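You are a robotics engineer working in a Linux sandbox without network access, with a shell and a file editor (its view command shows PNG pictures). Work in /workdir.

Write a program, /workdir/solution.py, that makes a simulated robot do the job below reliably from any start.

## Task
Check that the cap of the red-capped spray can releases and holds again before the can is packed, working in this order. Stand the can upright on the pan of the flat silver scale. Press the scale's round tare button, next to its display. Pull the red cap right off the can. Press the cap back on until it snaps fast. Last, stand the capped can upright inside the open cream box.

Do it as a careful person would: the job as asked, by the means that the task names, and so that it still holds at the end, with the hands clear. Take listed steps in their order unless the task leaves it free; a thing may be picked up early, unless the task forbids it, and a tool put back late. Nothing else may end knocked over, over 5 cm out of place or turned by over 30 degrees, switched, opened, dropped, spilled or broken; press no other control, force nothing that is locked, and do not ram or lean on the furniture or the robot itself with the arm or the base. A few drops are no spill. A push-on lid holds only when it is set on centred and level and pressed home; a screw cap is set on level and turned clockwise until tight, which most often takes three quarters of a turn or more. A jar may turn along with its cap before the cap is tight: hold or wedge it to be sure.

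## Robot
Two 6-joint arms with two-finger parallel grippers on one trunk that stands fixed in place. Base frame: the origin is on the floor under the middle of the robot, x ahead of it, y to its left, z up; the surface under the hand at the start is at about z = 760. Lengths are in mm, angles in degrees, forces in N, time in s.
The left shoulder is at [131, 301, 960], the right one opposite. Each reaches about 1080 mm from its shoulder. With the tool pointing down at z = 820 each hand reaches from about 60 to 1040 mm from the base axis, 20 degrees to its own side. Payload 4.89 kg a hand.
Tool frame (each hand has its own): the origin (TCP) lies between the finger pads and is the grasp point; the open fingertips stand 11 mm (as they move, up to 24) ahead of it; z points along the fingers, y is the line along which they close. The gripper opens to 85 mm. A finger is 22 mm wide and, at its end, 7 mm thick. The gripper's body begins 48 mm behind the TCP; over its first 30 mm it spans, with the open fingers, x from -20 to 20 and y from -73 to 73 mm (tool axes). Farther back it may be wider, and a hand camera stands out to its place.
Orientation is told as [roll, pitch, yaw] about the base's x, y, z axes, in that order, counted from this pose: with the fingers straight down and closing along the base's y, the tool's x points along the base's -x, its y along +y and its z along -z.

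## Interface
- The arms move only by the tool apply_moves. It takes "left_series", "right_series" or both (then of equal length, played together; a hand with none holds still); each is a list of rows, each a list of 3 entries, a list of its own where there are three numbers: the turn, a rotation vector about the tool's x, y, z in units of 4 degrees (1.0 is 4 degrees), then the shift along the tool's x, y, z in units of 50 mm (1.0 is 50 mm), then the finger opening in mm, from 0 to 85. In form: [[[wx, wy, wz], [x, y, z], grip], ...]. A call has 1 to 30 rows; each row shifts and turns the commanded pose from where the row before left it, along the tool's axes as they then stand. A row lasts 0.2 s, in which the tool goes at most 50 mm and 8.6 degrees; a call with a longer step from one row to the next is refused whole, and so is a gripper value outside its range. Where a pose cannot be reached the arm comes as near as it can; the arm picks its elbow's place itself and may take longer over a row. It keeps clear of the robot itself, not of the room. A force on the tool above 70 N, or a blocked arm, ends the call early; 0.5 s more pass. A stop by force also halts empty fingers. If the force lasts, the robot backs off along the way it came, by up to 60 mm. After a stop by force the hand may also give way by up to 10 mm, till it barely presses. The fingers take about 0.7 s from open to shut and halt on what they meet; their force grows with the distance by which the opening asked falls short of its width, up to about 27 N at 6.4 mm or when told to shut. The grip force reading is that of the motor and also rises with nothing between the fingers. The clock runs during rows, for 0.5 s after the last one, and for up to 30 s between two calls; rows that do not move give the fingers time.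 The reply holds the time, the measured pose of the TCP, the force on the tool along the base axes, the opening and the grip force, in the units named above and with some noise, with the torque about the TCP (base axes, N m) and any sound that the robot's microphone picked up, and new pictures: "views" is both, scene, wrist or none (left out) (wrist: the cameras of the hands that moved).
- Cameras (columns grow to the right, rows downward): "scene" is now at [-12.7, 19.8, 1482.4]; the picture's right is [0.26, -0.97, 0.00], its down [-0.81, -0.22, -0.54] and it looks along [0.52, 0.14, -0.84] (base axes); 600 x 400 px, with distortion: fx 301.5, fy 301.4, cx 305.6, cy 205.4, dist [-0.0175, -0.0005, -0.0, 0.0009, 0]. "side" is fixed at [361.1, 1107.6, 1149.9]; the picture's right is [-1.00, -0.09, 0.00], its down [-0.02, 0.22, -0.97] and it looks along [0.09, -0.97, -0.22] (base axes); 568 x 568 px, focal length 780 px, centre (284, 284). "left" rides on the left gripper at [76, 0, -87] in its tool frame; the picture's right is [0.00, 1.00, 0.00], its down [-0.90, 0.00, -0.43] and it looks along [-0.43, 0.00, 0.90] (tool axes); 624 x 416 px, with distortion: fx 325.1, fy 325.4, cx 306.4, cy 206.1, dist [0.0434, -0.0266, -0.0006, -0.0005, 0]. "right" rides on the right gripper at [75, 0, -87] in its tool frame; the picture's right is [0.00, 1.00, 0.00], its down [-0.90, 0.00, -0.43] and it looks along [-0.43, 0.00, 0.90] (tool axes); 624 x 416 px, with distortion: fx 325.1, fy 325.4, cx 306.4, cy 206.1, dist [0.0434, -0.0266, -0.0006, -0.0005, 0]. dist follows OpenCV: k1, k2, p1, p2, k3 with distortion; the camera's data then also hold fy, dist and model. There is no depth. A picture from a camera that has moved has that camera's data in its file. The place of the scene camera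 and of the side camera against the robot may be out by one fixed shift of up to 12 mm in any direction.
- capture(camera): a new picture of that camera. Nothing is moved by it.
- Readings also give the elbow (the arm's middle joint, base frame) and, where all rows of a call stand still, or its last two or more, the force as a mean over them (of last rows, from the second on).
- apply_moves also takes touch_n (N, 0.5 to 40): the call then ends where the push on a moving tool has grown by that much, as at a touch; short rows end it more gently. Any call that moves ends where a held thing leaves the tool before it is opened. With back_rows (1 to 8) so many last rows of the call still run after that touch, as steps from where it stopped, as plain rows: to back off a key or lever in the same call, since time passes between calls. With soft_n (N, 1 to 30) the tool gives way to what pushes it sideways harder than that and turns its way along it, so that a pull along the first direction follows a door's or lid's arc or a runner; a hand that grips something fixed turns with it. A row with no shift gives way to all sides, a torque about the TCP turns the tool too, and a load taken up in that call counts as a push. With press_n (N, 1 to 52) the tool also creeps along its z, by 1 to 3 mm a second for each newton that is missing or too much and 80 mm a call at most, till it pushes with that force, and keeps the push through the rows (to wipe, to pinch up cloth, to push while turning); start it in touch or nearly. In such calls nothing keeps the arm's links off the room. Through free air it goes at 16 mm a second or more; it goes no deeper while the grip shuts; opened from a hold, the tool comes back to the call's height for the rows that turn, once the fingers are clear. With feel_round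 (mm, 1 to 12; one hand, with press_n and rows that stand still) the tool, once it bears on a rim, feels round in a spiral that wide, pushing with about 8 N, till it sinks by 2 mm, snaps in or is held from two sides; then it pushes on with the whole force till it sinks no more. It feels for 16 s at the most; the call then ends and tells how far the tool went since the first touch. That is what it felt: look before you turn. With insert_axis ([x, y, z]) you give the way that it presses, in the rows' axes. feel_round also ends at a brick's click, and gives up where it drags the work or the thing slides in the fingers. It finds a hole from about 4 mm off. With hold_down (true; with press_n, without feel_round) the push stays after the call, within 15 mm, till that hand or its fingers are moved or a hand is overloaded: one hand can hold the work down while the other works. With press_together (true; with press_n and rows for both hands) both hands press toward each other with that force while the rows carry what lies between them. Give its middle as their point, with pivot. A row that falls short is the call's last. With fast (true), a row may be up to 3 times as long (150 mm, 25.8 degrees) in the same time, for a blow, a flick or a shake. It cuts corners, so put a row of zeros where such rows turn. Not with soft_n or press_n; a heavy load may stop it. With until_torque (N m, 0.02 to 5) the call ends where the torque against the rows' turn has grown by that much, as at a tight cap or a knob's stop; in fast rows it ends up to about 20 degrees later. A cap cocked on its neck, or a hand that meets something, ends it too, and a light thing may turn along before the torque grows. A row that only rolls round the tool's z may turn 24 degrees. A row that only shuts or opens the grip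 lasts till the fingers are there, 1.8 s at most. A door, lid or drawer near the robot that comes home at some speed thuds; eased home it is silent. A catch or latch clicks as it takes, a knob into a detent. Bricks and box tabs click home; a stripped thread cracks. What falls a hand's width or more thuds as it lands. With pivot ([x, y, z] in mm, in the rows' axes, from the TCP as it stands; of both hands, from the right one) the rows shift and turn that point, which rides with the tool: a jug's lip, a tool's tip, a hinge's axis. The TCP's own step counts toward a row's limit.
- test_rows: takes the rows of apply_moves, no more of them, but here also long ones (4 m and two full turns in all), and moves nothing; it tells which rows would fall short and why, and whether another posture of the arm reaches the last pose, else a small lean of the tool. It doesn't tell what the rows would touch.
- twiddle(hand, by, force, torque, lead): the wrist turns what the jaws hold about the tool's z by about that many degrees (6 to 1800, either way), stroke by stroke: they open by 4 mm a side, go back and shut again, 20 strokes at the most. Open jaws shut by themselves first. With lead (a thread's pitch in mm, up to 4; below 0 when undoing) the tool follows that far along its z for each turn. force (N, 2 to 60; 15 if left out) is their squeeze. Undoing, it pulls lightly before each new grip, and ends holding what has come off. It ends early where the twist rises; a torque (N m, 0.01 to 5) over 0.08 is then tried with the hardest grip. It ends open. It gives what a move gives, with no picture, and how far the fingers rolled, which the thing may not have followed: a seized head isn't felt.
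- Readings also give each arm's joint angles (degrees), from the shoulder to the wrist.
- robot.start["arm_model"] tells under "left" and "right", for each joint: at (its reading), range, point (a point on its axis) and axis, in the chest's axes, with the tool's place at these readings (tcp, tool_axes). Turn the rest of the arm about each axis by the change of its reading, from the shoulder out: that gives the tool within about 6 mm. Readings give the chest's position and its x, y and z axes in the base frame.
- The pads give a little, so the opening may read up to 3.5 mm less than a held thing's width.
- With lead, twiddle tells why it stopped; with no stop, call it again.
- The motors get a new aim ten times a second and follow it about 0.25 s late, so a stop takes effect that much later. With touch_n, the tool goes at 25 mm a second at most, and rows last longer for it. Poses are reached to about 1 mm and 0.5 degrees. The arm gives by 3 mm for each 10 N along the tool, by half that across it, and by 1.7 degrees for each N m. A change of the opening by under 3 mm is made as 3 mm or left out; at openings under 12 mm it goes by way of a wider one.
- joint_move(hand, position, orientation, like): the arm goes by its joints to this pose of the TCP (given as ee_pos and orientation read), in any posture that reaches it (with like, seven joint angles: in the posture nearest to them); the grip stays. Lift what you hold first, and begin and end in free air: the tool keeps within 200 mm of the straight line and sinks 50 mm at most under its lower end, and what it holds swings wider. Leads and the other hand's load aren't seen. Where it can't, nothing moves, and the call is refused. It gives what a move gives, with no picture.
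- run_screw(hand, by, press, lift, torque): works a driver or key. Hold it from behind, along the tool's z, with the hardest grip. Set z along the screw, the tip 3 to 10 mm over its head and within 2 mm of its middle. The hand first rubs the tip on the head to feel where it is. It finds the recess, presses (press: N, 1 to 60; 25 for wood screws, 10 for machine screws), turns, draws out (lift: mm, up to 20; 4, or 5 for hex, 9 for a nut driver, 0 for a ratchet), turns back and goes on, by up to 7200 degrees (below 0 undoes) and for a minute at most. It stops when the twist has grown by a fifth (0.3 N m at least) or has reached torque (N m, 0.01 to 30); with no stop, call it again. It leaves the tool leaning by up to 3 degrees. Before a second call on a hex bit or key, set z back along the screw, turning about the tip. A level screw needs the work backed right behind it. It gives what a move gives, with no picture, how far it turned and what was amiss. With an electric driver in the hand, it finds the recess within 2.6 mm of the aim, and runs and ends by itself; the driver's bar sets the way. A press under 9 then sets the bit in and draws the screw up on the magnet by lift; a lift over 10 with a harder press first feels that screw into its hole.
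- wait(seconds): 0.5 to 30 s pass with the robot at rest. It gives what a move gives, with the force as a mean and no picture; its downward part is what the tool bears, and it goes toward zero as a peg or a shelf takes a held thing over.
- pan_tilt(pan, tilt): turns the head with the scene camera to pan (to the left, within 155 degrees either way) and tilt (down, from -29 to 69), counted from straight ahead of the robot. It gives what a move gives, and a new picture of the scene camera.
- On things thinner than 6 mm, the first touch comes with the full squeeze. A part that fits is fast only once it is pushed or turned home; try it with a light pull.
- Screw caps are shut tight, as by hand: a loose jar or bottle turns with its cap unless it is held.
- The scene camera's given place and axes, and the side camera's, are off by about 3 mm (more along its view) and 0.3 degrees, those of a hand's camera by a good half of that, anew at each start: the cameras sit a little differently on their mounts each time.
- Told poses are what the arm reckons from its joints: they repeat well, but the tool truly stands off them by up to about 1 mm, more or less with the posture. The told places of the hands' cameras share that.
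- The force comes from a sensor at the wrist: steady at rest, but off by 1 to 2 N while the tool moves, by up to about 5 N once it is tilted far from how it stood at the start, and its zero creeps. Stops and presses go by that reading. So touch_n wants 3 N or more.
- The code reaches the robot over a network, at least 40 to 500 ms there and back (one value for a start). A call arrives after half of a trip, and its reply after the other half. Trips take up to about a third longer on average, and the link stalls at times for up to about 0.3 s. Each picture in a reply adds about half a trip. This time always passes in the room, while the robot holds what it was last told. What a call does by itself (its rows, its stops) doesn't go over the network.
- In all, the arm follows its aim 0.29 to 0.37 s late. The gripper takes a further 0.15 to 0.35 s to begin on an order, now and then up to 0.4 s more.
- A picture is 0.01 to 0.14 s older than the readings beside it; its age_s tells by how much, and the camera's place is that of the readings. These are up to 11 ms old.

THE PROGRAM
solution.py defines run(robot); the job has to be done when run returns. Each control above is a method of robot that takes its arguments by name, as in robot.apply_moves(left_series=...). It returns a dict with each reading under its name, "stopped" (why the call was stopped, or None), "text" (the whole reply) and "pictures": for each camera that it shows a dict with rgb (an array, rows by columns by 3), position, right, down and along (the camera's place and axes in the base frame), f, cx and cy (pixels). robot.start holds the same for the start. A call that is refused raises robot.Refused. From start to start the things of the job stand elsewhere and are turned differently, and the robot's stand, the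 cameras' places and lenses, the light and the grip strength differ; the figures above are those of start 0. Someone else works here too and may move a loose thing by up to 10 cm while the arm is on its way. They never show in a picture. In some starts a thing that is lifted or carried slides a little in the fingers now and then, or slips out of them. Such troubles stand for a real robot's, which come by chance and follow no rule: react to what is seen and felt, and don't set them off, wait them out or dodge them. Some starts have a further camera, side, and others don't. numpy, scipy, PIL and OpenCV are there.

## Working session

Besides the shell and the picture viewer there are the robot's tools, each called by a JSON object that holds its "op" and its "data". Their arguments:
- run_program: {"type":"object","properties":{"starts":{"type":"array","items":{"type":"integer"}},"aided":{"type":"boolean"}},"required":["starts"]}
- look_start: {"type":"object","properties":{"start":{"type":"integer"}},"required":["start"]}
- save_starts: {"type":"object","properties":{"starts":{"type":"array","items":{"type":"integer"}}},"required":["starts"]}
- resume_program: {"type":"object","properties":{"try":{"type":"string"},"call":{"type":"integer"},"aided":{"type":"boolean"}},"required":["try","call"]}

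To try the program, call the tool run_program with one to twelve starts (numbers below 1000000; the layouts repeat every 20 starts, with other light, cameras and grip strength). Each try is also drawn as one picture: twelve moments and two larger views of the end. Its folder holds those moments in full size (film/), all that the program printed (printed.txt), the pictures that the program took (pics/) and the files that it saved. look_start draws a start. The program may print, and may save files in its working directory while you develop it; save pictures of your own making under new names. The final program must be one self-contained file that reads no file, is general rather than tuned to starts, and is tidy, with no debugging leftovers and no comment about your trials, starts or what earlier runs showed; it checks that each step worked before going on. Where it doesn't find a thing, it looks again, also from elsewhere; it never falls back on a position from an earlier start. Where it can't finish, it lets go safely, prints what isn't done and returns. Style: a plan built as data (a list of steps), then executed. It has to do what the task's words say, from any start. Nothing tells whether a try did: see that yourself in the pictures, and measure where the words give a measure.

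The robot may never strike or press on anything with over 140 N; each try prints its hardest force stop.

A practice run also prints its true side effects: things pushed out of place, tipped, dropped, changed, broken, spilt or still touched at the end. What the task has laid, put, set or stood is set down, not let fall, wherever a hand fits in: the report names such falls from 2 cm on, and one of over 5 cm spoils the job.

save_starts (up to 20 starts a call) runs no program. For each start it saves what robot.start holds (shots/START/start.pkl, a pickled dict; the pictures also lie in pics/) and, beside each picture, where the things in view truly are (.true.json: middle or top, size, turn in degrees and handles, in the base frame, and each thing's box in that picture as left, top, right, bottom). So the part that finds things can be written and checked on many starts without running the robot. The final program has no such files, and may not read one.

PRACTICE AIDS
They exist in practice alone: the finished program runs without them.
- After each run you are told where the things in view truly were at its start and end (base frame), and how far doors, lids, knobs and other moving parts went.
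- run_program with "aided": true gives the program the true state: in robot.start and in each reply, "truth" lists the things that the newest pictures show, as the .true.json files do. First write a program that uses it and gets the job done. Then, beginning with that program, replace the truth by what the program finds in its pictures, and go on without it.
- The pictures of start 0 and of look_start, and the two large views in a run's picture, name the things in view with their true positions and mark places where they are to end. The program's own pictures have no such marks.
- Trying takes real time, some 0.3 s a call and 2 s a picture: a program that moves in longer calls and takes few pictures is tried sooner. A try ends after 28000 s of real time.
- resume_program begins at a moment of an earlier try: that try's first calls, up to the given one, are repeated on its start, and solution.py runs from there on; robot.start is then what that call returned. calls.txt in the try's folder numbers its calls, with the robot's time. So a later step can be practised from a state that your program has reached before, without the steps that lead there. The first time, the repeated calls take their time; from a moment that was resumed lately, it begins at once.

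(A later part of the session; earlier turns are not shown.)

```bash
cd /workdir && ls && wc -l src/*.py && cat build.sh mk.sh && cat src/00_head.py src/40_hand.py
```

```text
base.py
build.sh
calib.py
dev.py
ev.py
exp1.py
exp2.py
forces.py
kin.py
lg.py
logs.py
m.py
mk.sh
mont.py
pics
pics.py
runs
shots
solution.py
spy.py
src
src_v1
start0
t_btn.py
t_can.py
t_flat.py
t_grip.py
t_grip2.py
t_held.py
t_mask.py
t_reach.py
t_slide.py
truth.py
v
x
   82 src/00_head.py
   41 src/10_view.py
  123 src/20_flat.py
   37 src/25_panel.py
  214 src/30_can.py
  299 src/40_hand.py
  619 src/50_job.py
 1415 total
#!/bin/bash
cd /workdir; cat src/*.py > solution.py; [ "$1" = final ] || cat spy.py >> solution.py
[ -n "$2" ] && cat "$2" >> solution.py
python3 -c "import ast;ast.parse(open('solution.py').read())" && wc -l solution.py
#!/bin/bash
cd /workdir; ./build.sh dev x/faults.py; echo "$1" >> solution.py
"""Weigh, tare, uncap, recap and pack a spray can with a two-armed robot.

The left hand stands the can on the scale, presses the tare button and holds the can's body.
The right hand pulls the cap off, presses it home again and stands the can in the box.
Lengths are in mm, angles in degrees and forces in N; places are in the robot's base frame.
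"""
from collections import namedtuple
from contextlib import suppress
from functools import partial
from itertools import cycle, product

import cv2
import numpy as np
from scipy.optimize import least_squares
from scipy.spatial.transform import Rotation

# The things of the job.
TABLE_Z = 760.0
CAN_RADIUS, CAN_HEIGHT, CAP_HEIGHT = 33.0, 176.0, 46.0
PAN_Z, BOX_FLOOR_Z, RIM_Z = TABLE_Z + 18, TABLE_Z + 3, TABLE_Z + 177
Outline = namedtuple("Outline", "length width corner z")
SCALE = Outline(219.0, 169.0, 19.0, PAN_Z)
BOX = Outline(276.0, 197.0, 37.0, RIM_Z - 2)
BOX_LIP, BOX_TAPER = 10.0, 18.0
PAN_AT, DISPLAY_AT, BUTTON_AT = (18.0, 0.0), (-85.5, 0.0), (-85.5, -55.0)
BUTTON_RADIUS, BUTTON_Z = 9.0, PAN_Z + 3

UP = np.array([0.0, 0.0, 1.0])


# ---------------------------------------------------------------- geometry

def turn(axes, degrees):
    return Rotation.from_euler(axes, degrees, degrees=True).as_matrix()


def heading(degrees):
    return np.array([np.cos(np.radians(degrees)), np.sin(np.radians(degrees)), 0.0])


def bearing(vector):
    return float(np.degrees(np.arctan2(vector[1], vector[0])))


def wrap(degrees, period=360.0):
    return (degrees + period / 2) % period - period / 2


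def at(point, z):
    return np.array([point[0], point[1], z], float)


def flat_distance(a, b):
    return float(np.hypot(a[0] - b[0], a[1] - b[1]))


class Flat(namedtuple("Flat", "x y yaw shape score")):
    """A level rounded rectangle: the scale's plate or the box's rim."""

    @property
    def middle(self):
        return np.array([self.x, self.y, self.shape.z])

    def point(self, local):
        local = np.asarray(local, float)
        return (self.middle + local[..., :1] * heading(self.yaw)
                + local[..., 1:2] * heading(self.yaw + 90))

    def local(self, point):
        offset = np.asarray(point, float)[..., :2] - (self.x, self.y)
        return offset @ turn("z", self.yaw)[:2, :2]

    def gap(self, point):
        """Level distance of points from the outline, below zero inside it."""
        core = np.array(self.shape[:2]) / 2 - self.shape.corner
        beyond = np.abs(self.local(point)) - core
        return (np.linalg.norm(np.maximum(beyond, 0), axis=-1)
                + np.minimum(beyond.max(axis=-1), 0) - self.shape.corner)


# ---------------------------------------------------------------- seeing



# ---------------------------------------------------------------- moving

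OPEN, SHUT = 85.0, 0.0
ROW_TIME, MOST_ROWS = 0.2, 30
WRIST_RANGE = 172.0
TRAVEL_Z, LOOK_Z = TABLE_Z + 270, TABLE_Z + 320
TOOL_LENGTH, WRIST_LINK, WRIST_RADIUS, ARM_LENGTH = 242.0, 100.0, 60.0, 790.0
FINGERS_DOWN = np.diag([-1.0, 1.0, -1.0])
CAMERA_AT, CAMERA_SIGHT = np.array([76.0, 0.0, -87.0]), np.array([-0.43, 0.0, 0.9])
# The open gripper as blocks in the tool's frame: fingertips, knuckles, palm, camera and shaft.
GRIPPER = np.array([[(-11, 43, -20), (11, 50, 18)], [(-11, -50, -20), (11, -43, 18)],
                    [(-15, 43, -48), (15, 64, -20)], [(-15, -64, -48), (15, -43, -20)],
                    [(-20, -73, -78), (20, 73, -48)], [(55, -22, -112), (95, 22, -75)],
                    [(-40, -45, -280), (40, 45, -78)]], float)
GRIPPER_POINTS = np.array([point for block in GRIPPER for point in product(
    *(np.linspace(low, high, int((high - low) / 25) + 2) for low, high in block.T))])


class Trouble(Exception):
    """Something has not gone as planned."""


def tool_axes(yaw, lean):
    """Fingers down and tipped by lean toward the heading yaw; the camera looks that way too."""
    return turn("z", yaw) @ turn("y", -lean) @ FINGERS_DOWN


def slope(axis, yaw):
    """How far an axis is tipped from the vertical toward the heading yaw."""
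    return float(np.degrees(np.arctan2(axis @ heading(yaw), axis[2])))


def yaw_and_lean(axes):
    yaw = bearing(axes[:, 1]) - 90
    return yaw, -slope(-axes[:, 2], yaw)


class Link:
    """The robot, its latest readings and what it has heard lately."""

    def __init__(self, robot):
        self.robot = robot
        self.reading = dict(robot.start)
        self.sounds = ""

    def call(self, control, **arguments):
        try:
            reply = getattr(self.robot, control)(**arguments)
        except self.robot.Refused as refusal:
            raise Trouble(f"{control} was refused: {refusal}") from None
        self.reading.update(reply)
        self.sounds += " ".join(line for line in reply["text"].splitlines() if line.startswith("heard"))
        return reply

    def wait(self, seconds):
        self.call("wait", seconds=seconds)

    def listen(self):
        self.sounds = ""

    def heard(self, sound):
        return sound in self.sounds


class Hand:
    """One arm. Its fingers always close along a level line, so a pose is a place, a yaw and a lean."""

    def __init__(self, link, name):
        self.link, self.name = link, name
        self.side = 1 if name == "left" else -1
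        joints = np.array(link.reading["arm_model"][name]["point"]) + link.reading["chest position"]
        self.base = joints[0]
        self.wrist_offset = flat_distance(joints[0], joints[1])
        self.opening = OPEN
        self.load = self.taken = self.first_sight = self.idle_force = None
        self.stay()

    def read(self, key):
        return np.array(self.link.reading[f"{self.name}_{key}"], float)

    @property
    def place(self):
        return self.read("ee_pos")

    @property
    def axes(self):
        return turn("xyz", self.read("orientation")) @ FINGERS_DOWN

    @property
    def force(self):
        return self.read("ft_force")

    @property
    def holding(self):
        """Whether the fingers are shut on something about as wide as the can."""
        return self.opening == SHUT and 45 < self.read("finger_gap") < 2 * CAN_RADIUS + 5

    @property
    def held(self):
        """The pose of what the hand holds."""
        return Can(self.place + self.axes @ self.load.cap, self.axes @ self.load.axis)

    @property
    def weight(self):
        """How much harder the hand is pulled down than before it took hold."""
        return float(self.idle_force[2] - self.force[2])

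    def in_fingers(self, can):
        """A pose in the tool's frame, centred between the fingers."""
        cap, axis = (np.array([can.cap - self.place, can.axis]) @ self.axes) * (1, 0, 1)
        return Can(cap, axis / np.linalg.norm(axis))

    def take(self, can):
        """Shut the fingers on the can or on its cap, and note how it looks there."""
        self.idle_force = self.force
        self.set_fingers(SHUT)
        if not self.holding:
            self.set_fingers(OPEN)
            raise Trouble(f"the {self.name} hand closed on nothing")
        self.load = self.taken = self.in_fingers(can)
        self.first_sight = self.sight_of_cap(self.picture())

    def sight_of_cap(self, view):
        """Where the picture shows the held cap's middle, in the tool's frame; None if it doesn't."""
        look = Colours(view, last_row=view.project(self.place)[1])
        seen = refine_can([look], self.held, whole=False, shifts=UP[None], tilts=(), spread=15.0)
        return self.in_fingers(seen).cap if look.quality(seen, whole=False)[0] > 0.5 else None

    def check_load(self):
        """Look whether the load has slid in the fingers; give the picture."""
        view = self.picture()
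        if not self.holding:
            raise Trouble(f"the {self.name} hand lost what it held")
        sight = self.sight_of_cap(view)
        if sight is not None:
            slid = sight - (self.taken.cap if self.first_sight is None else self.first_sight)
            self.load = Can(self.taken.cap + slid * (np.linalg.norm(slid) > 3), self.taken.axis)
        return view

    def stay(self):
        """Take the measured pose as the one that is wanted and was last ordered."""
        self.aim, self.ordered = self.place, (self.place, self.axes)
        self.yaw, self.lean = yaw_and_lean(self.axes)

    def reach(self, place):
        return flat_distance(place, self.base)

    def outward(self, place):
        return bearing(place - self.base)

    def arm_heading(self, place):
        """The way the arm points while its wrist is over a place."""
        offset = np.arcsin(self.wrist_offset / max(self.reach(place), self.wrist_offset))
        return self.outward(place) + self.side * np.degrees(offset)

    def wrist(self, place, axes):
        """The wrist's two joints at a pose of the tool, and how far they are from lining up (0 to 1)."""
        outer = place - TOOL_LENGTH * axes[:, 2]
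        link = np.cross(axes[:, 2], heading(self.arm_heading(outer) + 90))
        bend = max(np.linalg.norm(link), 1e-6)
        return outer, outer - WRIST_LINK * link / bend, bend

    def strain(self, place, yaw, lean=0.0):
        """How far a pose lies outside those that the arm takes with ease."""
        outer, inner, bend = self.wrist(place, tool_axes(yaw, lean))
        stretch = np.sqrt(max(np.sum((inner - self.base) ** 2) - self.wrist_offset ** 2, 0.0))
        return max(stretch - ARM_LENGTH, 300 - self.reach(outer), 260 - np.hypot(*outer[:2]),
                   200 * (0.45 - bend), 0.0)

    def reachable_yaw(self, yaw, place):
        """The nearest yaw within the wrist's range, counted on from the way the arm points."""
        middle = self.arm_heading(place)
        return middle + np.clip(wrap(yaw - middle), -WRIST_RANGE, WRIST_RANGE)

    def gap(self, points):
        """How far points lie outside the gripper."""
        local = ((points - self.place) @ self.axes)[:, None]
        return np.maximum(GRIPPER[:, 0] - local, local - GRIPPER[:, 1]).max(axis=2).min(axis=1)

    def move(self, place=None, yaw=None, lean=None, opening=None, speed=220.0, spin=36.0,
             touch=None, bearing_on=False):
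        """Go straight to a pose at this speed (mm/s) and spin (degrees/s).

        With touch, stop where the force has grown by that much, and tell whether it did.
        A hand that bears on something moves on from its last order, not from where it is.
        """
        if not bearing_on:
            self.ordered = self.place, self.axes
        self.aim = self.aim if place is None else np.array(place, float)
        self.yaw = self.reachable_yaw(self.yaw if yaw is None else yaw, self.aim)
        self.lean = self.lean if lean is None else lean
        loaded = self.holding and opening is None
        self.opening = self.opening if opening is None else opening
        rows = self.rows(self.ordered, (self.aim, self.yaw, self.lean), speed, spin, loaded and not touch)
        rows += [self.still_row()] * (2 if bearing_on else 0)
        self.ordered = self.aim, tool_axes(self.yaw, self.lean)
        options, stop = {"touch_n": touch} if touch else {}, None
        try:
            while rows and not stop:
                options[f"{self.name}_series"], rows = rows[:MOST_ROWS], rows[MOST_ROWS:]
                stop = self.link.call("apply_moves", **options)["stopped"]
            if loaded and not (self.holding and "left the tool" not in (stop or "")):
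                raise Trouble(f"the {self.name} hand lost what it held")
            if stop and not touch:
                raise Trouble(f"the {self.name} arm was stopped")
            if not stop and not bearing_on and np.linalg.norm(self.place - self.aim) > 10:
                raise Trouble(f"the {self.name} hand fell short of its aim")
        except Trouble:
            self.stay()
            raise
        if stop:
            self.stay()
        return bool(stop)

    def rows(self, start, end, speed, spin, eased=False):
        """The rows that lead from a place with its tool axes to a pose."""
        yaw, lean = yaw_and_lean(start[1])
        nearest = self.reachable_yaw(yaw, start[0])
        first = np.r_[start[0], nearest + wrap(yaw - nearest), lean]
        way = np.hstack(end) - first
        seconds = max(np.linalg.norm(way[:3]) / speed, np.linalg.norm(way[3:]) / spin, ROW_TIME)
        shares = np.linspace(0, 1, int(np.ceil(seconds / ROW_TIME * (1.5 if eased else 1))) + 1)[1:]
        if eased:
            shares -= np.sin(2 * np.pi * shares) / (4 * np.pi)
        stages = [start] + [(pose[:3], tool_axes(*pose[3:])) for pose in first + shares[:, None] * way]
        return [[(Rotation.from_matrix(axes.T @ next_axes).as_rotvec(degrees=True) / 4).tolist(),
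                 ((next_place - place) @ axes / 50).tolist(), self.opening]
                for (place, axes), (next_place, next_axes) in zip(stages, stages[1:])]

    def still_row(self):
        return [[0.0] * 3, [0.0] * 3, self.opening]

    def can_travel(self, places, yaw, lean):
        """Whether the arm could go by way of the free air to these places, one after the other."""
        start, rows = (self.place, self.axes), []
        for place in (at(places[0], max(places[0][2], TRAVEL_Z)), *places):
            yaw = self.reachable_yaw(yaw, place)
            rows += self.rows(start, (place, yaw, lean), 750.0, 120.0)
            start = place, tool_axes(yaw, lean)
        return "fall short" not in self.link.call("test_rows", **{f"{self.name}_series": rows})["text"]

    def shift(self, by, **options):
        return self.move(self.aim + by, **options)

    def rest(self, rows=1, **options):
        return self.link.call("apply_moves", **{f"{self.name}_series": [self.still_row()] * rows}, **options)

    def set_fingers(self, opening):
        self.opening = opening
        self.rest()

    def picture(self):
        """A picture from the hand at rest; the readings that come with it are steady too."""
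        return View(self.rest(2, views="wrist")["pictures"][self.name])

    def withdraw(self):
        """Take the empty hand out of the things and up into free air."""
        if self.aim[2] < TRAVEL_Z - 5:
            if self.lean < -75:
                self.shift(-130 * tool_axes(self.yaw, self.lean)[:, 2], speed=120.0)
            self.move(at(self.aim, max(TRAVEL_Z, self.aim[2])), speed=160.0)

    def travel(self, place, yaw, lean=0.0, opening=OPEN):
        """Bring the empty hand to a pose by way of the free air."""
        self.withdraw()
        self.move(at(place, max(place[2], TRAVEL_Z)), yaw, lean, opening)
        if place[2] < TRAVEL_Z:
            self.move(place, speed=160.0)

    def look_from(self, target, yaw, z=LOOK_Z, beside=0.0, lean=0.0):
        """Where the hand has to be to have a target in the middle of its picture."""
        camera, sight = np.array([CAMERA_AT, CAMERA_SIGHT]) @ tool_axes(yaw, lean).T
        place = target + sight * (z + camera[2] - target[2]) / sight[2] - camera
        return place + beside * heading(yaw + 90)

    def look_at(self, target, z=LOOK_Z, besides=(0.0,), lean=0.0):
        """Pictures of a target, with the yaw nearest to straight out that the arm takes with ease."""
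        def stations(yaw):
            return [self.look_from(target, yaw, z, beside, lean) for beside in besides]

        def effort(yaw):
            return abs(yaw - outward) / 10 + sum(self.strain(place, yaw, lean) for place in stations(yaw))

        outward, views = self.outward(target), []
        for yaw in sorted(outward + np.arange(-150, 151, 15), key=effort):
            if self.can_travel(stations(yaw), yaw, lean):
                for place in stations(yaw):
                    self.travel(place, yaw, lean)
                    views.append(self.picture())
                return views
        raise Trouble(f"the {self.name} hand cannot look there")

    def park(self):
        """Put the hand out of the other's way, unless it holds something."""
        place = at(self.base + (370, self.side * 130, 0), TABLE_Z + 390)
        if not self.holding and np.linalg.norm(self.aim - place) > 5:
            self.travel(place, 0.0)
```

```bash
cd /workdir && cat src/50_job.py
```

```text
# ---------------------------------------------------------------- the job

WORK_MIDDLE, WORK_REACH, MOVED_REACH = (500.0, 0.0), 600.0, 130.0
HEAD_POSES = ((0, 55), (25, 50), (-25, 50), (0, 68))
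CAP_GRIP, BODY_GRIP, LEAST_HOLD = CAN_HEIGHT - 26, 82.0, 10.0
SIDE_YAW, SIDE_LEAN, STEEP_LEAN = 75.0, -85.0, -22.0
CARRY_SPEED, CLEARANCE, APPROACH = 120.0, 50.0, 75.0
SHUT_TIP = 23.5
CAP_LIFT, MOST_PUSH, CAN_WEIGHT = 80.0, 52.0, 3.0

Grip = namedtuple("Grip", "effort hand place yaw lean")


class Bench:
    """The two hands and what they know of the things on the worktop.

    While the cap is off, `can` is the pose of the cap alone and `bare` that of the can under it.
    """

    def __init__(self, robot):
        self.link = Link(robot)
        self.left, self.right = Hand(self.link, "left"), Hand(self.link, "right")
        self.scale = self.box = self.can = self.bare = None
        self.overviews = cycle(self.ways_to_look())
        self.balked = []

    @property
    def whole(self):
        return self.bare is None

    def other(self, hand):
        return self.right if hand is self.left else self.left

    def hand_for(self, hand, place):
        """This hand, or the other one if the place is too far for it; the idle one makes way."""
        hand = hand if hand.reach(place) < 900 else self.other(hand)
        self.other(hand).park()
        return hand

    # ------------------------------------------------------------ finding things

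    def ways_to_look(self):
        """Ways to take a picture of the worktop."""
        def scene():
            return View(self.link.call("capture", camera="scene")["pictures"]["scene"])

        def into_box():
            if not self.box:
                return scene()
            hand = self.hand_for(self.right, self.box.middle)
            return hand.look_at(self.box.middle, RIM_Z + 200, lean=STEEP_LEAN)[0]

        def head(pan, tilt):
            self.right.park()
            self.left.park()
            return View(self.link.call("pan_tilt", pan=pan, tilt=tilt)["pictures"]["scene"])

        def wrist(hand, target):
            return self.hand_for(hand, target).look_at(target, TABLE_Z + 420)[0]

        ways = [scene] + [partial(head, *pose) for pose in HEAD_POSES]
        ways.insert(2, into_box)
        return ways + [partial(wrist, hand, np.array([x, y * hand.side, TABLE_Z]))
                       for hand in (self.left, self.right)
                       for x, y in ((480, 400), (620, 100), (300, 100))]

    def survey(self):
        """Look round until the scale, the box and the can all have a rough place."""
        for _ in range(14):
            if self.scale and self.box and self.can:
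                return
            view = next(self.overviews)()
            self.scale = self.scale or find_scale(view, WORK_MIDDLE, WORK_REACH)
            self.box = self.box or find_box(view, WORK_MIDDLE, WORK_REACH)
            self.can = self.can or self.make_out([Colours(view)], 0.4)
        missing = [name for name in ("scale", "box", "can") if not getattr(self, name)]
        if missing:
            raise Trouble("not found: " + ", ".join(missing))

    def look_at_scale(self):
        self.right.park()
        hand, scale = self.left, self.scale
        hand.travel(hand.look_from(scale.middle, scale.yaw, TRAVEL_Z), scale.yaw)
        self.scale = find_scale(hand.picture(), scale.middle, MOVED_REACH, 0.6)
        if not self.scale:
            raise Trouble("the scale is not where it was seen")

    def look_at_box(self):
        view = self.hand_for(self.right, self.box.middle).look_at(self.box.middle, RIM_Z + 260)[0]
        self.box = find_box(view, self.box.middle, MOVED_REACH)
        if not self.box:
            raise Trouble("the box is not where it was seen")

    def make_out(self, looks, least, **where):
        """The pose of the can, or of its lone cap, if all pictures show it clearly enough."""
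        can = find_can(looks, self.whole, **where)
        return can if can and all(look.quality(can, self.whole)[0] > least for look in looks) else None

    def at_rest(self, looks, can):
        """Sharpen a pose that is nearly upright or nearly flat by setting it on its support."""
        if can.tilt < 9 or can.tilt > 171:
            axis = UP
        elif abs(can.tilt - 90) < (4 if self.whole else 12):
            axis = heading(bearing(can.axis))
        else:
            return can if self.whole or can.tilt < 90 else Can(can.cap, -can.axis)
        z = self.support(self.middle_of(can)) + depth_below_cap(axis, self.whole)
        return shift_can(looks, Can(at(can.cap, can.cap[2] if self.on_can(can) else z), axis), self.whole)

    def locate_can(self, hand):
        """Find the exact pose of the can, or of its lone cap, in two pictures from a hand."""
        self.let_go(self.left)
        for attempt in range(4):
            self.survey()
            target, self.can = self.middle_of(self.can), None
            target[2] = min(target[2], PAN_Z + (110 if self.whole else CAP_MIDDLE))
            lean = STEEP_LEAN * (attempt > 0 and self.box.gap(target) < 80)
            views = self.hand_for(hand, target).look_at(target, besides=(60, -60), lean=lean)
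            looks = [Colours(view) for view in reversed(views)]
            if can := self.make_out(looks, 0.6, near=target, reach=350):
                self.can = self.at_rest(looks, can)
                if flat_distance(self.middle_of(can), target) < 70:
                    return self.can
            for look in looks:
                self.can = self.can or self.make_out([look], 0.6, near=target, reach=350)
        raise Trouble("the can could not be made out")

    def confirm_can(self, hand):
        """Check from where the hand is now that the can has not moved."""
        look = Colours(hand.picture())
        can = shift_can([look], self.can, self.whole)
        moved = can.cap - self.can.cap
        if (look.quality(can, self.whole)[0] < 0.5
                or np.linalg.norm(moved - (moved @ can.axis) * can.axis / 2) > 10):
            raise Trouble("the can is not where it was seen")

    def middle_of(self, can):
        return can.along(BODY_GRIP if self.whole else CAP_MIDDLE)

    def on_can(self, cap):
        """Whether a lone cap is up at the top of the can."""
        return bool(cap and not self.whole and cap.cap[2] > PAN_Z + BODY_GRIP)

    def on_pan(self):
        return bool(self.can and self.can.tilt < 1
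                    and flat_distance(self.can.foot, self.scale.point(PAN_AT)) < 35)

    def in_box(self, point):
        return self.box.gap(point) < -BOX_LIP

    def support(self, point):
        """The height of what a thing at this place stands on."""
        if self.scale.gap(point) < 0:
            return PAN_Z
        return BOX_FLOOR_Z if self.in_box(point) else TABLE_Z

    # ------------------------------------------------------------ finding room

    def clearance(self, hand, place, yaw, lean):
        """How far a hand that comes down to a pose stays from the ground, and from what stands on it."""
        axes = tool_axes(yaw, lean)
        joint = hand.wrist(place, axes)[1]
        points = np.r_[place + GRIPPER_POINTS @ axes.T, joint + WRIST_RADIUS * sphere(30)]
        ground = points[:, 2] - np.where(self.scale.gap(points) < 4, PAN_Z, TABLE_Z)
        points = np.concatenate([points + rise * UP for rise in range(0, 160, 30)])
        depth = np.clip((RIM_Z - points[:, 2]) / (RIM_Z - TABLE_Z), 0, 1)
        wall = self.box.gap(points) + BOX_TAPER * depth
        wall = -wall - BOX_LIP if self.in_box(place) else wall - 5
        gaps = [np.maximum(wall, points[:, 2] - RIM_Z),
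                np.maximum(work_area_margin(points), points[:, 2] - TRAVEL_Z)]
        if not self.whole:
            gaps.append(self.bare.gap(points))
        if self.other(hand).holding:
            gaps.append(3 * self.other(hand).gap(points))
        return ground.min(), np.min(gaps)

    def turning(self, can, yaw):
        """The change of lean that brings the can upright; a cap on its head takes two such turns."""
        return 90.0 if can.tilt > 135 else slope(can.axis, yaw)

    def grips(self, hand):
        """The ways in which a hand has room to take the can, or its lone cap, and to set it upright."""
        can = self.can
        tipped = np.hypot(*can.axis[:2]) * (3 < can.tilt < 177)
        outward = hand.outward(can.cap)
        yaws = bearing(can.axis) + np.array([0, 180]) if tipped else outward + np.arange(-165, 166, 15)
        heights = (BODY_GRIP, 100, 120, CAP_GRIP) if self.whole else (CAP_GRIP, CAP_MIDDLE, CAP_MIDDLE + 3)
        lowest = -25 if can.tilt < 25 else SIDE_LEAN - 3 if self.whole else -70
        for yaw, lean, height in product(yaws, range(-70, 36, 5), heights):
            end = lean + self.turning(can, yaw)
            if not lowest <= end <= 35 or (self.whole and not tipped and height < CAP_GRIP):
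                continue
            place = can.along(height)
            ground, room = self.clearance(hand, place, yaw, lean)
            own = can.gap(place + GRIPPER_POINTS @ tool_axes(yaw, lean).T, self.whole).min()
            strain = max(hand.strain(point, yaw, lean) for point in (place, at(place, TRAVEL_Z)))
            if not self.whole and can.tilt < 3:
                strain += hand.strain(at(self.bare.cap, TRAVEL_Z), hand.outward(self.bare.cap), lean)
            room -= 10 * sum(abs(wrap(yaw - balked.yaw, 180)) < 20 for balked in self.balked
                             if flat_distance(balked.place, place) < 15)
            if min(ground, own - 3, room + 4) > 0 and strain < 28:
                lever = height - heights[0]
                yield Grip(strain + max(35 - room, 0) + max(6 - ground, 0) + lever * (0.1 + tipped / 3)
                           + abs(wrap(yaw - outward)) / 20 + abs(lean) / 8 + abs(end) / 20,
                           hand, place, yaw, lean)

    def free_spot(self, hand, lean):
        """A place on the worktop within reach of both hands, and a yaw to put a thing down there."""
        def merit(option):
            place, yaw = option
            room = min(self.clearance(hand, place, yaw, lean)[1], self.box.gap(place) - 60,
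                       self.scale.gap(place) - 30, 70)
            return (room - hand.strain(place, yaw, lean) - hand.strain(at(place, TRAVEL_Z), yaw, hand.lean)
                    - self.other(hand).strain(place, 0.0) - flat_distance(place, hand.aim) / 30)

        z = TABLE_Z + (BODY_GRIP if self.whole else CAN_RADIUS)
        places = [np.array([x, y, z]) for x, y in product(range(280, 690, 40), np.arange(-280, self.scale.y - 20, 40))]
        return max(((place, hand.outward(place) + swing) for place in places
                    for swing in (-45, 0, 45)), key=merit)

    def route(self, start, end):
        """Level waypoints along which a can that hangs low keeps off the box."""
        def room(a, b):
            return self.box.gap(np.linspace(a[:2], b[:2], 25)).min()

        least = min(CAN_RADIUS + 35, room(start, start) - 1, room(end, end) - 1)
        if room(start, end) >= least:
            return [end]
        corners = [at((x, y), end[2]) for x in range(220, 740, 25) for y in range(-500, 500, 25)]
        corners = [c for c in corners if min(room(start, c), room(c, end)) >= least]
        if not corners:
            raise Trouble("there is no way round the box")
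        return [min(corners, key=lambda c: flat_distance(start, c) + flat_distance(c, end)), end]

    # ------------------------------------------------------------ taking and putting

    def choose_grip(self, *hands):
        """The easiest grip that one of these hands can get to, or None."""
        grips = sorted((grip for hand in hands for grip in self.grips(hand)), key=lambda grip: grip.effort)
        for grip in grips[:40]:
            self.other(grip.hand).park()
            if grip.hand.can_travel([grip.place], grip.yaw, grip.lean):
                return grip
        return None

    def grasp(self, *hands):
        """Close the best suited hand on the can, or on its lone cap; give that hand."""
        grip = self.choose_grip(*hands)
        if not grip:
            raise Trouble("no hand can get at the can")
        _, hand, place, yaw, lean = grip
        hand.travel(place + APPROACH * UP, yaw, lean)
        self.confirm_can(hand)
        if hand.move(place, touch=6):
            self.balked.append(grip)
            raise Trouble(f"the {hand.name} hand met something on its way down")
        self.confirm_can(hand)
        hand.take(self.can)
        return hand

    def lift(self, hand):
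        """Lift what a hand has just taken, and check that it comes along."""
        hand.shift((PAN_Z + CLEARANCE - self.support(hand.aim)) * UP, speed=60.0)
        self.check_grip(hand)

    def check_grip(self, hand):
        """Look at the held can; put it down again if it hangs by the very tips of the fingers."""
        hand.check_load()
        self.can = hand.held
        if (hand.place - self.can.foot) @ self.can.axis > CAN_HEIGHT - LEAST_HOLD:
            self.let_go(hand)
            raise Trouble("the can has slid in the fingers")

    def carry(self, hand, place, yaw=None, lean=None, **options):
        """Move a loaded hand, and keep track of where its load was last."""
        try:
            return hand.move(place, yaw, lean, **{"speed": CARRY_SPEED, **options})
        finally:
            self.can = hand.held

    def hold_at(self, hand, point, yaw=None, height=0.0, **options):
        """Move the load, upright, until the point at this height over the can's foot is there."""
        yaw = hand.reachable_yaw(hand.yaw if yaw is None else yaw, point)
        lean = slope(FINGERS_DOWN @ hand.load.axis, 0.0)
        return self.carry(hand, point - tool_axes(yaw, lean) @ hand.load.along(height), yaw, lean, **options)

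    def set_down(self, hand, foot):
        """Lower the held can until it bears on what is at this point, and let go."""
        touched = (self.hold_at(hand, foot + 12 * UP, touch=5)
                   or self.hold_at(hand, foot - 15 * UP, touch=4, speed=8.0))
        if touched:
            hand.check_load()
        if not touched or hand.held.foot[2] > foot[2] + 12:
            self.hold_at(hand, at(foot, hand.held.foot[2] + CLEARANCE))
            raise Trouble("the can did not come to rest where it should")
        hand.set_fingers(OPEN)
        hand.withdraw()

    def let_go(self, hand):
        """Lower what a hand holds until something bears it, then open and withdraw."""
        if hand.holding:
            self.other(hand).park()
            hand.move(at(hand.aim, TABLE_Z + 10), touch=4, speed=15.0)
            hand.set_fingers(OPEN)
        hand.withdraw()

    def make_ready(self, hand):
        """See to it that the can, or its lone cap, stands upright where this hand can take it."""
        for _ in range(5):
            last = self.can
            can = self.locate_can(hand)
            if not (self.whole or self.on_can(can)):
                self.can = can = self.top_of_cap(can, last)
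            under_left_arm = not (self.whole or self.on_can(can)) and can.cap[1] > self.scale.y
            if can.tilt < 1 and not under_left_arm and self.choose_grip(hand):
                return
            if self.choose_grip(self.left, self.right):
                self.stand_up()
            else:
                self.nudge()
        raise Trouble("the can could not be stood up")

    def fetch(self, hand):
        self.make_ready(hand)
        self.lift(self.grasp(hand))

    # ------------------------------------------------------------ when something has fallen

    def top_of_cap(self, cap, last):
        """Tell a fallen cap's top from its mouth: by a fingertip, or by how it was laid down."""
        if cap.tilt > 1:
            return Can(cap.cap, cap.axis * (-1 if last and last.axis @ cap.axis < 0 else 1))
        hand, top = self.hand_for(self.right, cap.cap), cap.along(CAN_HEIGHT + SHUT_TIP)
        hand.travel(top + 20 * UP, hand.outward(top), opening=SHUT)
        closed = hand.move(top - 14 * UP, touch=3, speed=10.0)
        hand.withdraw()
        return Can(cap.cap, UP if closed else -UP)

    def stand_up(self):
        """Pick up a fallen can or cap, turn it toward upright and put it down in the open."""
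        hand = self.grasp(self.left, self.right)
        lean = hand.lean + self.turning(self.can, hand.yaw)
        hang = np.linalg.norm(hand.load.foot) if self.whole else CAN_RADIUS
        self.lift(hand)
        place, yaw = self.free_spot(hand, lean)
        in_the_open = self.whole and self.box.gap(np.linspace(hand.aim, place, 25)).min() > 125
        level = (PAN_Z if in_the_open else RIM_Z) + CLEARANCE + hang
        try:
            self.carry(hand, at(hand.aim, level))
            self.carry(hand, at(place, level), yaw)
            self.carry(hand, hand.aim, yaw, lean)
            self.carry(hand, at(place, TABLE_Z + CLEARANCE + hang))
        finally:
            self.let_go(hand)

    def nudge(self):
        """Draw a fallen can or cap toward the open with a fingertip, to make room for the fingers."""
        can, middle = self.can, self.middle_of(self.can)
        if self.box.gap(middle) > 120:
            way = at(WORK_MIDDLE, 0) - middle
        else:
            way = (self.box.middle - middle) * (1 if self.in_box(middle) else -1)
        top = can.cap + CAP_HEIGHT / 2 * can.axis * np.sign(can.axis[2])
        if 70 < can.tilt < 110:
            across = heading(bearing(can.axis) + 90)
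            way, top = across * (way @ across), middle + CAN_RADIUS * UP
        hand = self.hand_for(self.right, middle)
        hand.travel(top + (SHUT_TIP + 30) * UP, bearing(-way), 0.0 if self.in_box(middle) else 20.0, SHUT)
        if hand.move(top + (SHUT_TIP - 12) * UP, touch=4, speed=10.0):
            hand.shift(35 * heading(bearing(way)) - UP, speed=20.0, touch=25)
        hand.withdraw()

    def regroup(self):
        """After trouble: take the empty hands up and let things come to rest."""
        for hand in (self.right, self.left):
            if not hand.holding:
                hand.withdraw()
        self.link.wait(2.0)


class Job(Bench):
    """The steps of the work. Each checks its result and can be begun again after trouble."""

    def __init__(self, robot):
        super().__init__(robot)
        self.seat = None
        self.cap_is_fast = False

    def stand_on_pan(self):
        hand = self.left
        if not hand.holding:
            self.survey()
            self.look_at_scale()
            self.fetch(hand)
        spot = self.scale.point(PAN_AT)
        over = spot + CLEARANCE * UP
        if self.can.foot[2] < over[2] - 6:
            self.hold_at(hand, at(self.can.foot, over[2]))
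        for point in self.route(self.can.foot, over):
            self.hold_at(hand, point, self.scale.yaw)
        self.check_grip(hand)
        self.set_down(hand, spot)
        self.locate_can(hand)
        if not self.on_pan():
            raise Trouble("the can does not stand on the pan")

    def press_tare(self):
        hand = self.left
        if not self.on_pan():
            self.stand_on_pan()
        above = at(self.scale.point(BUTTON_AT), BUTTON_Z + 70)
        hand.travel(above, self.scale.yaw, opening=SHUT)
        button = find_button(hand.picture(), self.scale)
        if button is None:
            self.look_at_scale()
            raise Trouble("the tare button is not where it is due")
        clicks = 0
        for force in (6, 12, 24, 40):
            self.link.listen()
            hand.move(button + (SHUT_TIP + 7) * UP, speed=80.0)
            hand.move(button + (SHUT_TIP - 6 - force / 3) * UP, speed=4.0, touch=force)
            hand.move(above, self.scale.yaw, 0.0, speed=80.0)
            clicks += self.link.heard("click")
            self.link.wait(3.0)
            zero = shows_zero(hand.picture(), self.scale, button)
            if zero or clicks > (zero is False):
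                return
        raise Trouble("the scale did not take the tare")

    def hold_body(self):
        """Take the can on the pan round its body, from the side, with the left hand."""
        hand = self.left
        can = self.bare or self.can
        place = can.along(BODY_GRIP)
        self.right.park()
        hand.travel(place - 130 * tool_axes(SIDE_YAW, SIDE_LEAN)[:, 2], SIDE_YAW, SIDE_LEAN)
        if self.whole:
            self.confirm_can(hand)
        if hand.move(place, touch=6):
            raise Trouble("the left hand met something beside the can")
        hand.take(can)
        if self.whole:
            self.can = hand.held

    def take_cap(self):
        """Have the left hand hold the can's body and the right one the cap, wherever that is."""
        if self.whole:
            self.locate_can(self.left)
            if not self.on_pan():
                self.stand_on_pan()
        else:
            self.make_ready(self.right)
        self.hold_body()
        self.grasp(self.right)
        self.ease_sideways()
        if self.whole:
            self.bare, self.seat = self.left.held, self.right.held.cap

    def ease_sideways(self):
        """Let the right hand give way until it no longer pushes the held can aside."""
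        hand = self.right
        for _ in range(3):
            strain = (hand.force - hand.idle_force) * (1, 1, 0)
            if np.linalg.norm(strain) > 2.5:
                hand.shift(0.2 * strain, bearing_on=True)

    def pull_cap(self):
        hand = self.right
        if not (hand.holding and self.left.holding):
            self.take_cap()
        start, lean = hand.place, hand.lean
        self.link.listen()
        for step in range(12):
            hand.shift(3.5 * UP, lean=lean + 1.5 * (-1) ** step * (step > 1), bearing_on=True)
            if self.link.heard("pop") or hand.place[2] > start[2] + 12:
                break
        if hand.weight > 5:
            hand.move(hand.place, bearing_on=True)
            hand.set_fingers(OPEN)
            raise Trouble("the cap slid in the fingers and stayed on")
        over = self.seat + CAP_LIFT * UP
        self.carry(hand, at(hand.aim, over[2]), speed=60.0)
        if Colours(self.left.picture()).quality(Can(self.seat, UP), whole=False)[0] > 0.4:
            raise Trouble("the cap is still on the can")

    def settle_cap(self):
        """Lower the held cap onto the can, giving way to the dome until it sits in the middle."""
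        hand, seat = self.right, self.seat
        self.hold_at(hand, seat + CAP_LIFT * UP, hand.outward(seat), CAP_MIDDLE)
        hand.rest(2)
        hand.idle_force = hand.force
        self.hold_at(hand, seat + 45 * UP, height=CAP_MIDDLE, speed=60.0)
        hand.check_load()
        if not self.hold_at(hand, seat + 14 * UP, height=CAP_MIDDLE, touch=3):
            self.hold_at(hand, seat - 12 * UP, height=CAP_MIDDLE, speed=6.0, touch=3)
        for _ in range(14):
            push = hand.force - hand.idle_force
            if push[2] > 3 and np.linalg.norm(push[:2]) < 0.25 * push[2] + 0.5:
                break
            hand.shift(at(0.4 * push, -1.5 * (push[2] < 5)), bearing_on=True)

    def push_home(self):
        """Push ever harder until the cap snaps or the fingers slide; tell whether it snapped."""
        hand = self.right
        start = hand.place
        for _ in range(16):
            if self.link.heard("snap") or -hand.weight > MOST_PUSH - 5 or hand.place[2] < start[2] - 6:
                break
            hand.shift(-3 * UP, bearing_on=True)
        hand.move(hand.place, bearing_on=True)
        return self.link.heard("snap")

    def push_with_fingertips(self):
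        """Press on the cap's top, for a cap that needs more than the grip can give."""
        hand = self.right
        top = self.seat + (CAP_HEIGHT / 2 + SHUT_TIP) * UP
        top -= SHUT_TIP * (tool_axes(hand.yaw, hand.lean)[:, 2] + UP)
        hand.set_fingers(OPEN)
        hand.move(top + 20 * UP, speed=80.0)
        hand.set_fingers(SHUT)
        hand.move(top - 12 * UP, speed=8.0, touch=4)
        snapped = hand.place[2] < top[2] + 9 and self.push_home()
        hand.withdraw()
        return snapped

    def press_cap(self):
        hand = self.right
        if not (hand.holding and self.left.holding):
            self.pull_cap()
        self.link.listen()
        self.settle_cap()
        snapped = self.push_home() or self.push_with_fingertips()
        hand.set_fingers(OPEN)
        hand.withdraw()
        if not snapped or self.link.heard("pop"):
            raise Trouble("the cap has not snapped fast")
        self.can, self.bare, self.cap_is_fast = self.left.held, None, True
        self.left.set_fingers(OPEN)
        self.left.withdraw()

    def pack(self):
        hand = self.right
        if not self.cap_is_fast:
            self.press_cap()
        if not hand.holding:
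            self.survey()
            self.look_at_box()
            self.fetch(hand)
            if hand.weight < CAN_WEIGHT / 2:
                self.cap_is_fast = np.linalg.norm(hand.load.cap - hand.taken.cap) > 8
                self.let_go(hand)
                raise Trouble("the can's weight did not come with its cap")
        if not (self.in_box(self.can.foot) and self.can.foot[2] < RIM_Z):
            self.lift_into_box(hand)
        self.hold_at(hand, at(self.box.middle, BOX_FLOOR_Z + CLEARANCE))
        self.set_down(hand, at(self.box.middle, BOX_FLOOR_Z))
        can = self.locate_can(hand)
        self.look_at_box()
        if can.tilt > 1 or self.box.gap(can.foot) > -CAN_RADIUS:
            raise Trouble("the can does not stand in the box")
        hand.park()

    def lift_into_box(self, hand):
        """Carry the can low to the box, over its rim and a little way down into its middle."""
        over = RIM_Z + CLEARANCE
        if self.can.foot[2] < RIM_Z:
            way = np.linspace(self.can.foot, self.box.middle, 60)
            beside = way[max(np.argmax(self.box.gap(way) < CAN_RADIUS + 70) - 1, 0)]
            self.hold_at(hand, at(beside, PAN_Z + CLEARANCE))
            self.check_grip(hand)
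        self.hold_at(hand, at(self.can.foot, over))
        for _ in range(4):
            yaw = hand.yaw + wrap(self.box.yaw + 90 - hand.yaw, 180)
            self.hold_at(hand, at(self.box.middle, over), yaw)
            seen = find_box(hand.check_load(), self.box.middle, MOVED_REACH, 0.25)
            if not seen or flat_distance(seen.middle, self.box.middle) < 15:
                break
            self.box = seen
        if self.hold_at(hand, at(self.box.middle, RIM_Z - 15), touch=5):
            self.hold_at(hand, at(self.can.foot, over))
            raise Trouble("the can met something at the box's rim")


Step = namedtuple("Step", "words action tries")
PLAN = [
    Step("find the scale, the box and the can", Job.survey, 2),
    Step("stand the can on the scale's pan", Job.stand_on_pan, 12),
    Step("press the tare button", Job.press_tare, 6),
    Step("pull the cap off", Job.pull_cap, 10),
    Step("press the cap back on", Job.press_cap, 10),
    Step("stand the can in the box", Job.pack, 12),
]


def carry_out(job, step):
    """Try a step until it has worked; tell whether it did."""
    for attempt in range(step.tries):
        try:
            if attempt:
                job.regroup()
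            step.action(job)
            return True
        except Trouble as trouble:
            print(f"{step.words}: {trouble}")
    return False


def run(robot):
    job = Job(robot)
    for number, step in enumerate(PLAN):
        if not carry_out(job, step):
            for hand in (job.right, job.left):
                with suppress(Trouble):
                    job.let_go(hand)
            print("Not done:", "; ".join(left.words for left in PLAN[number:]))
            return
    print("Done: the capped can stands in the box.")
```

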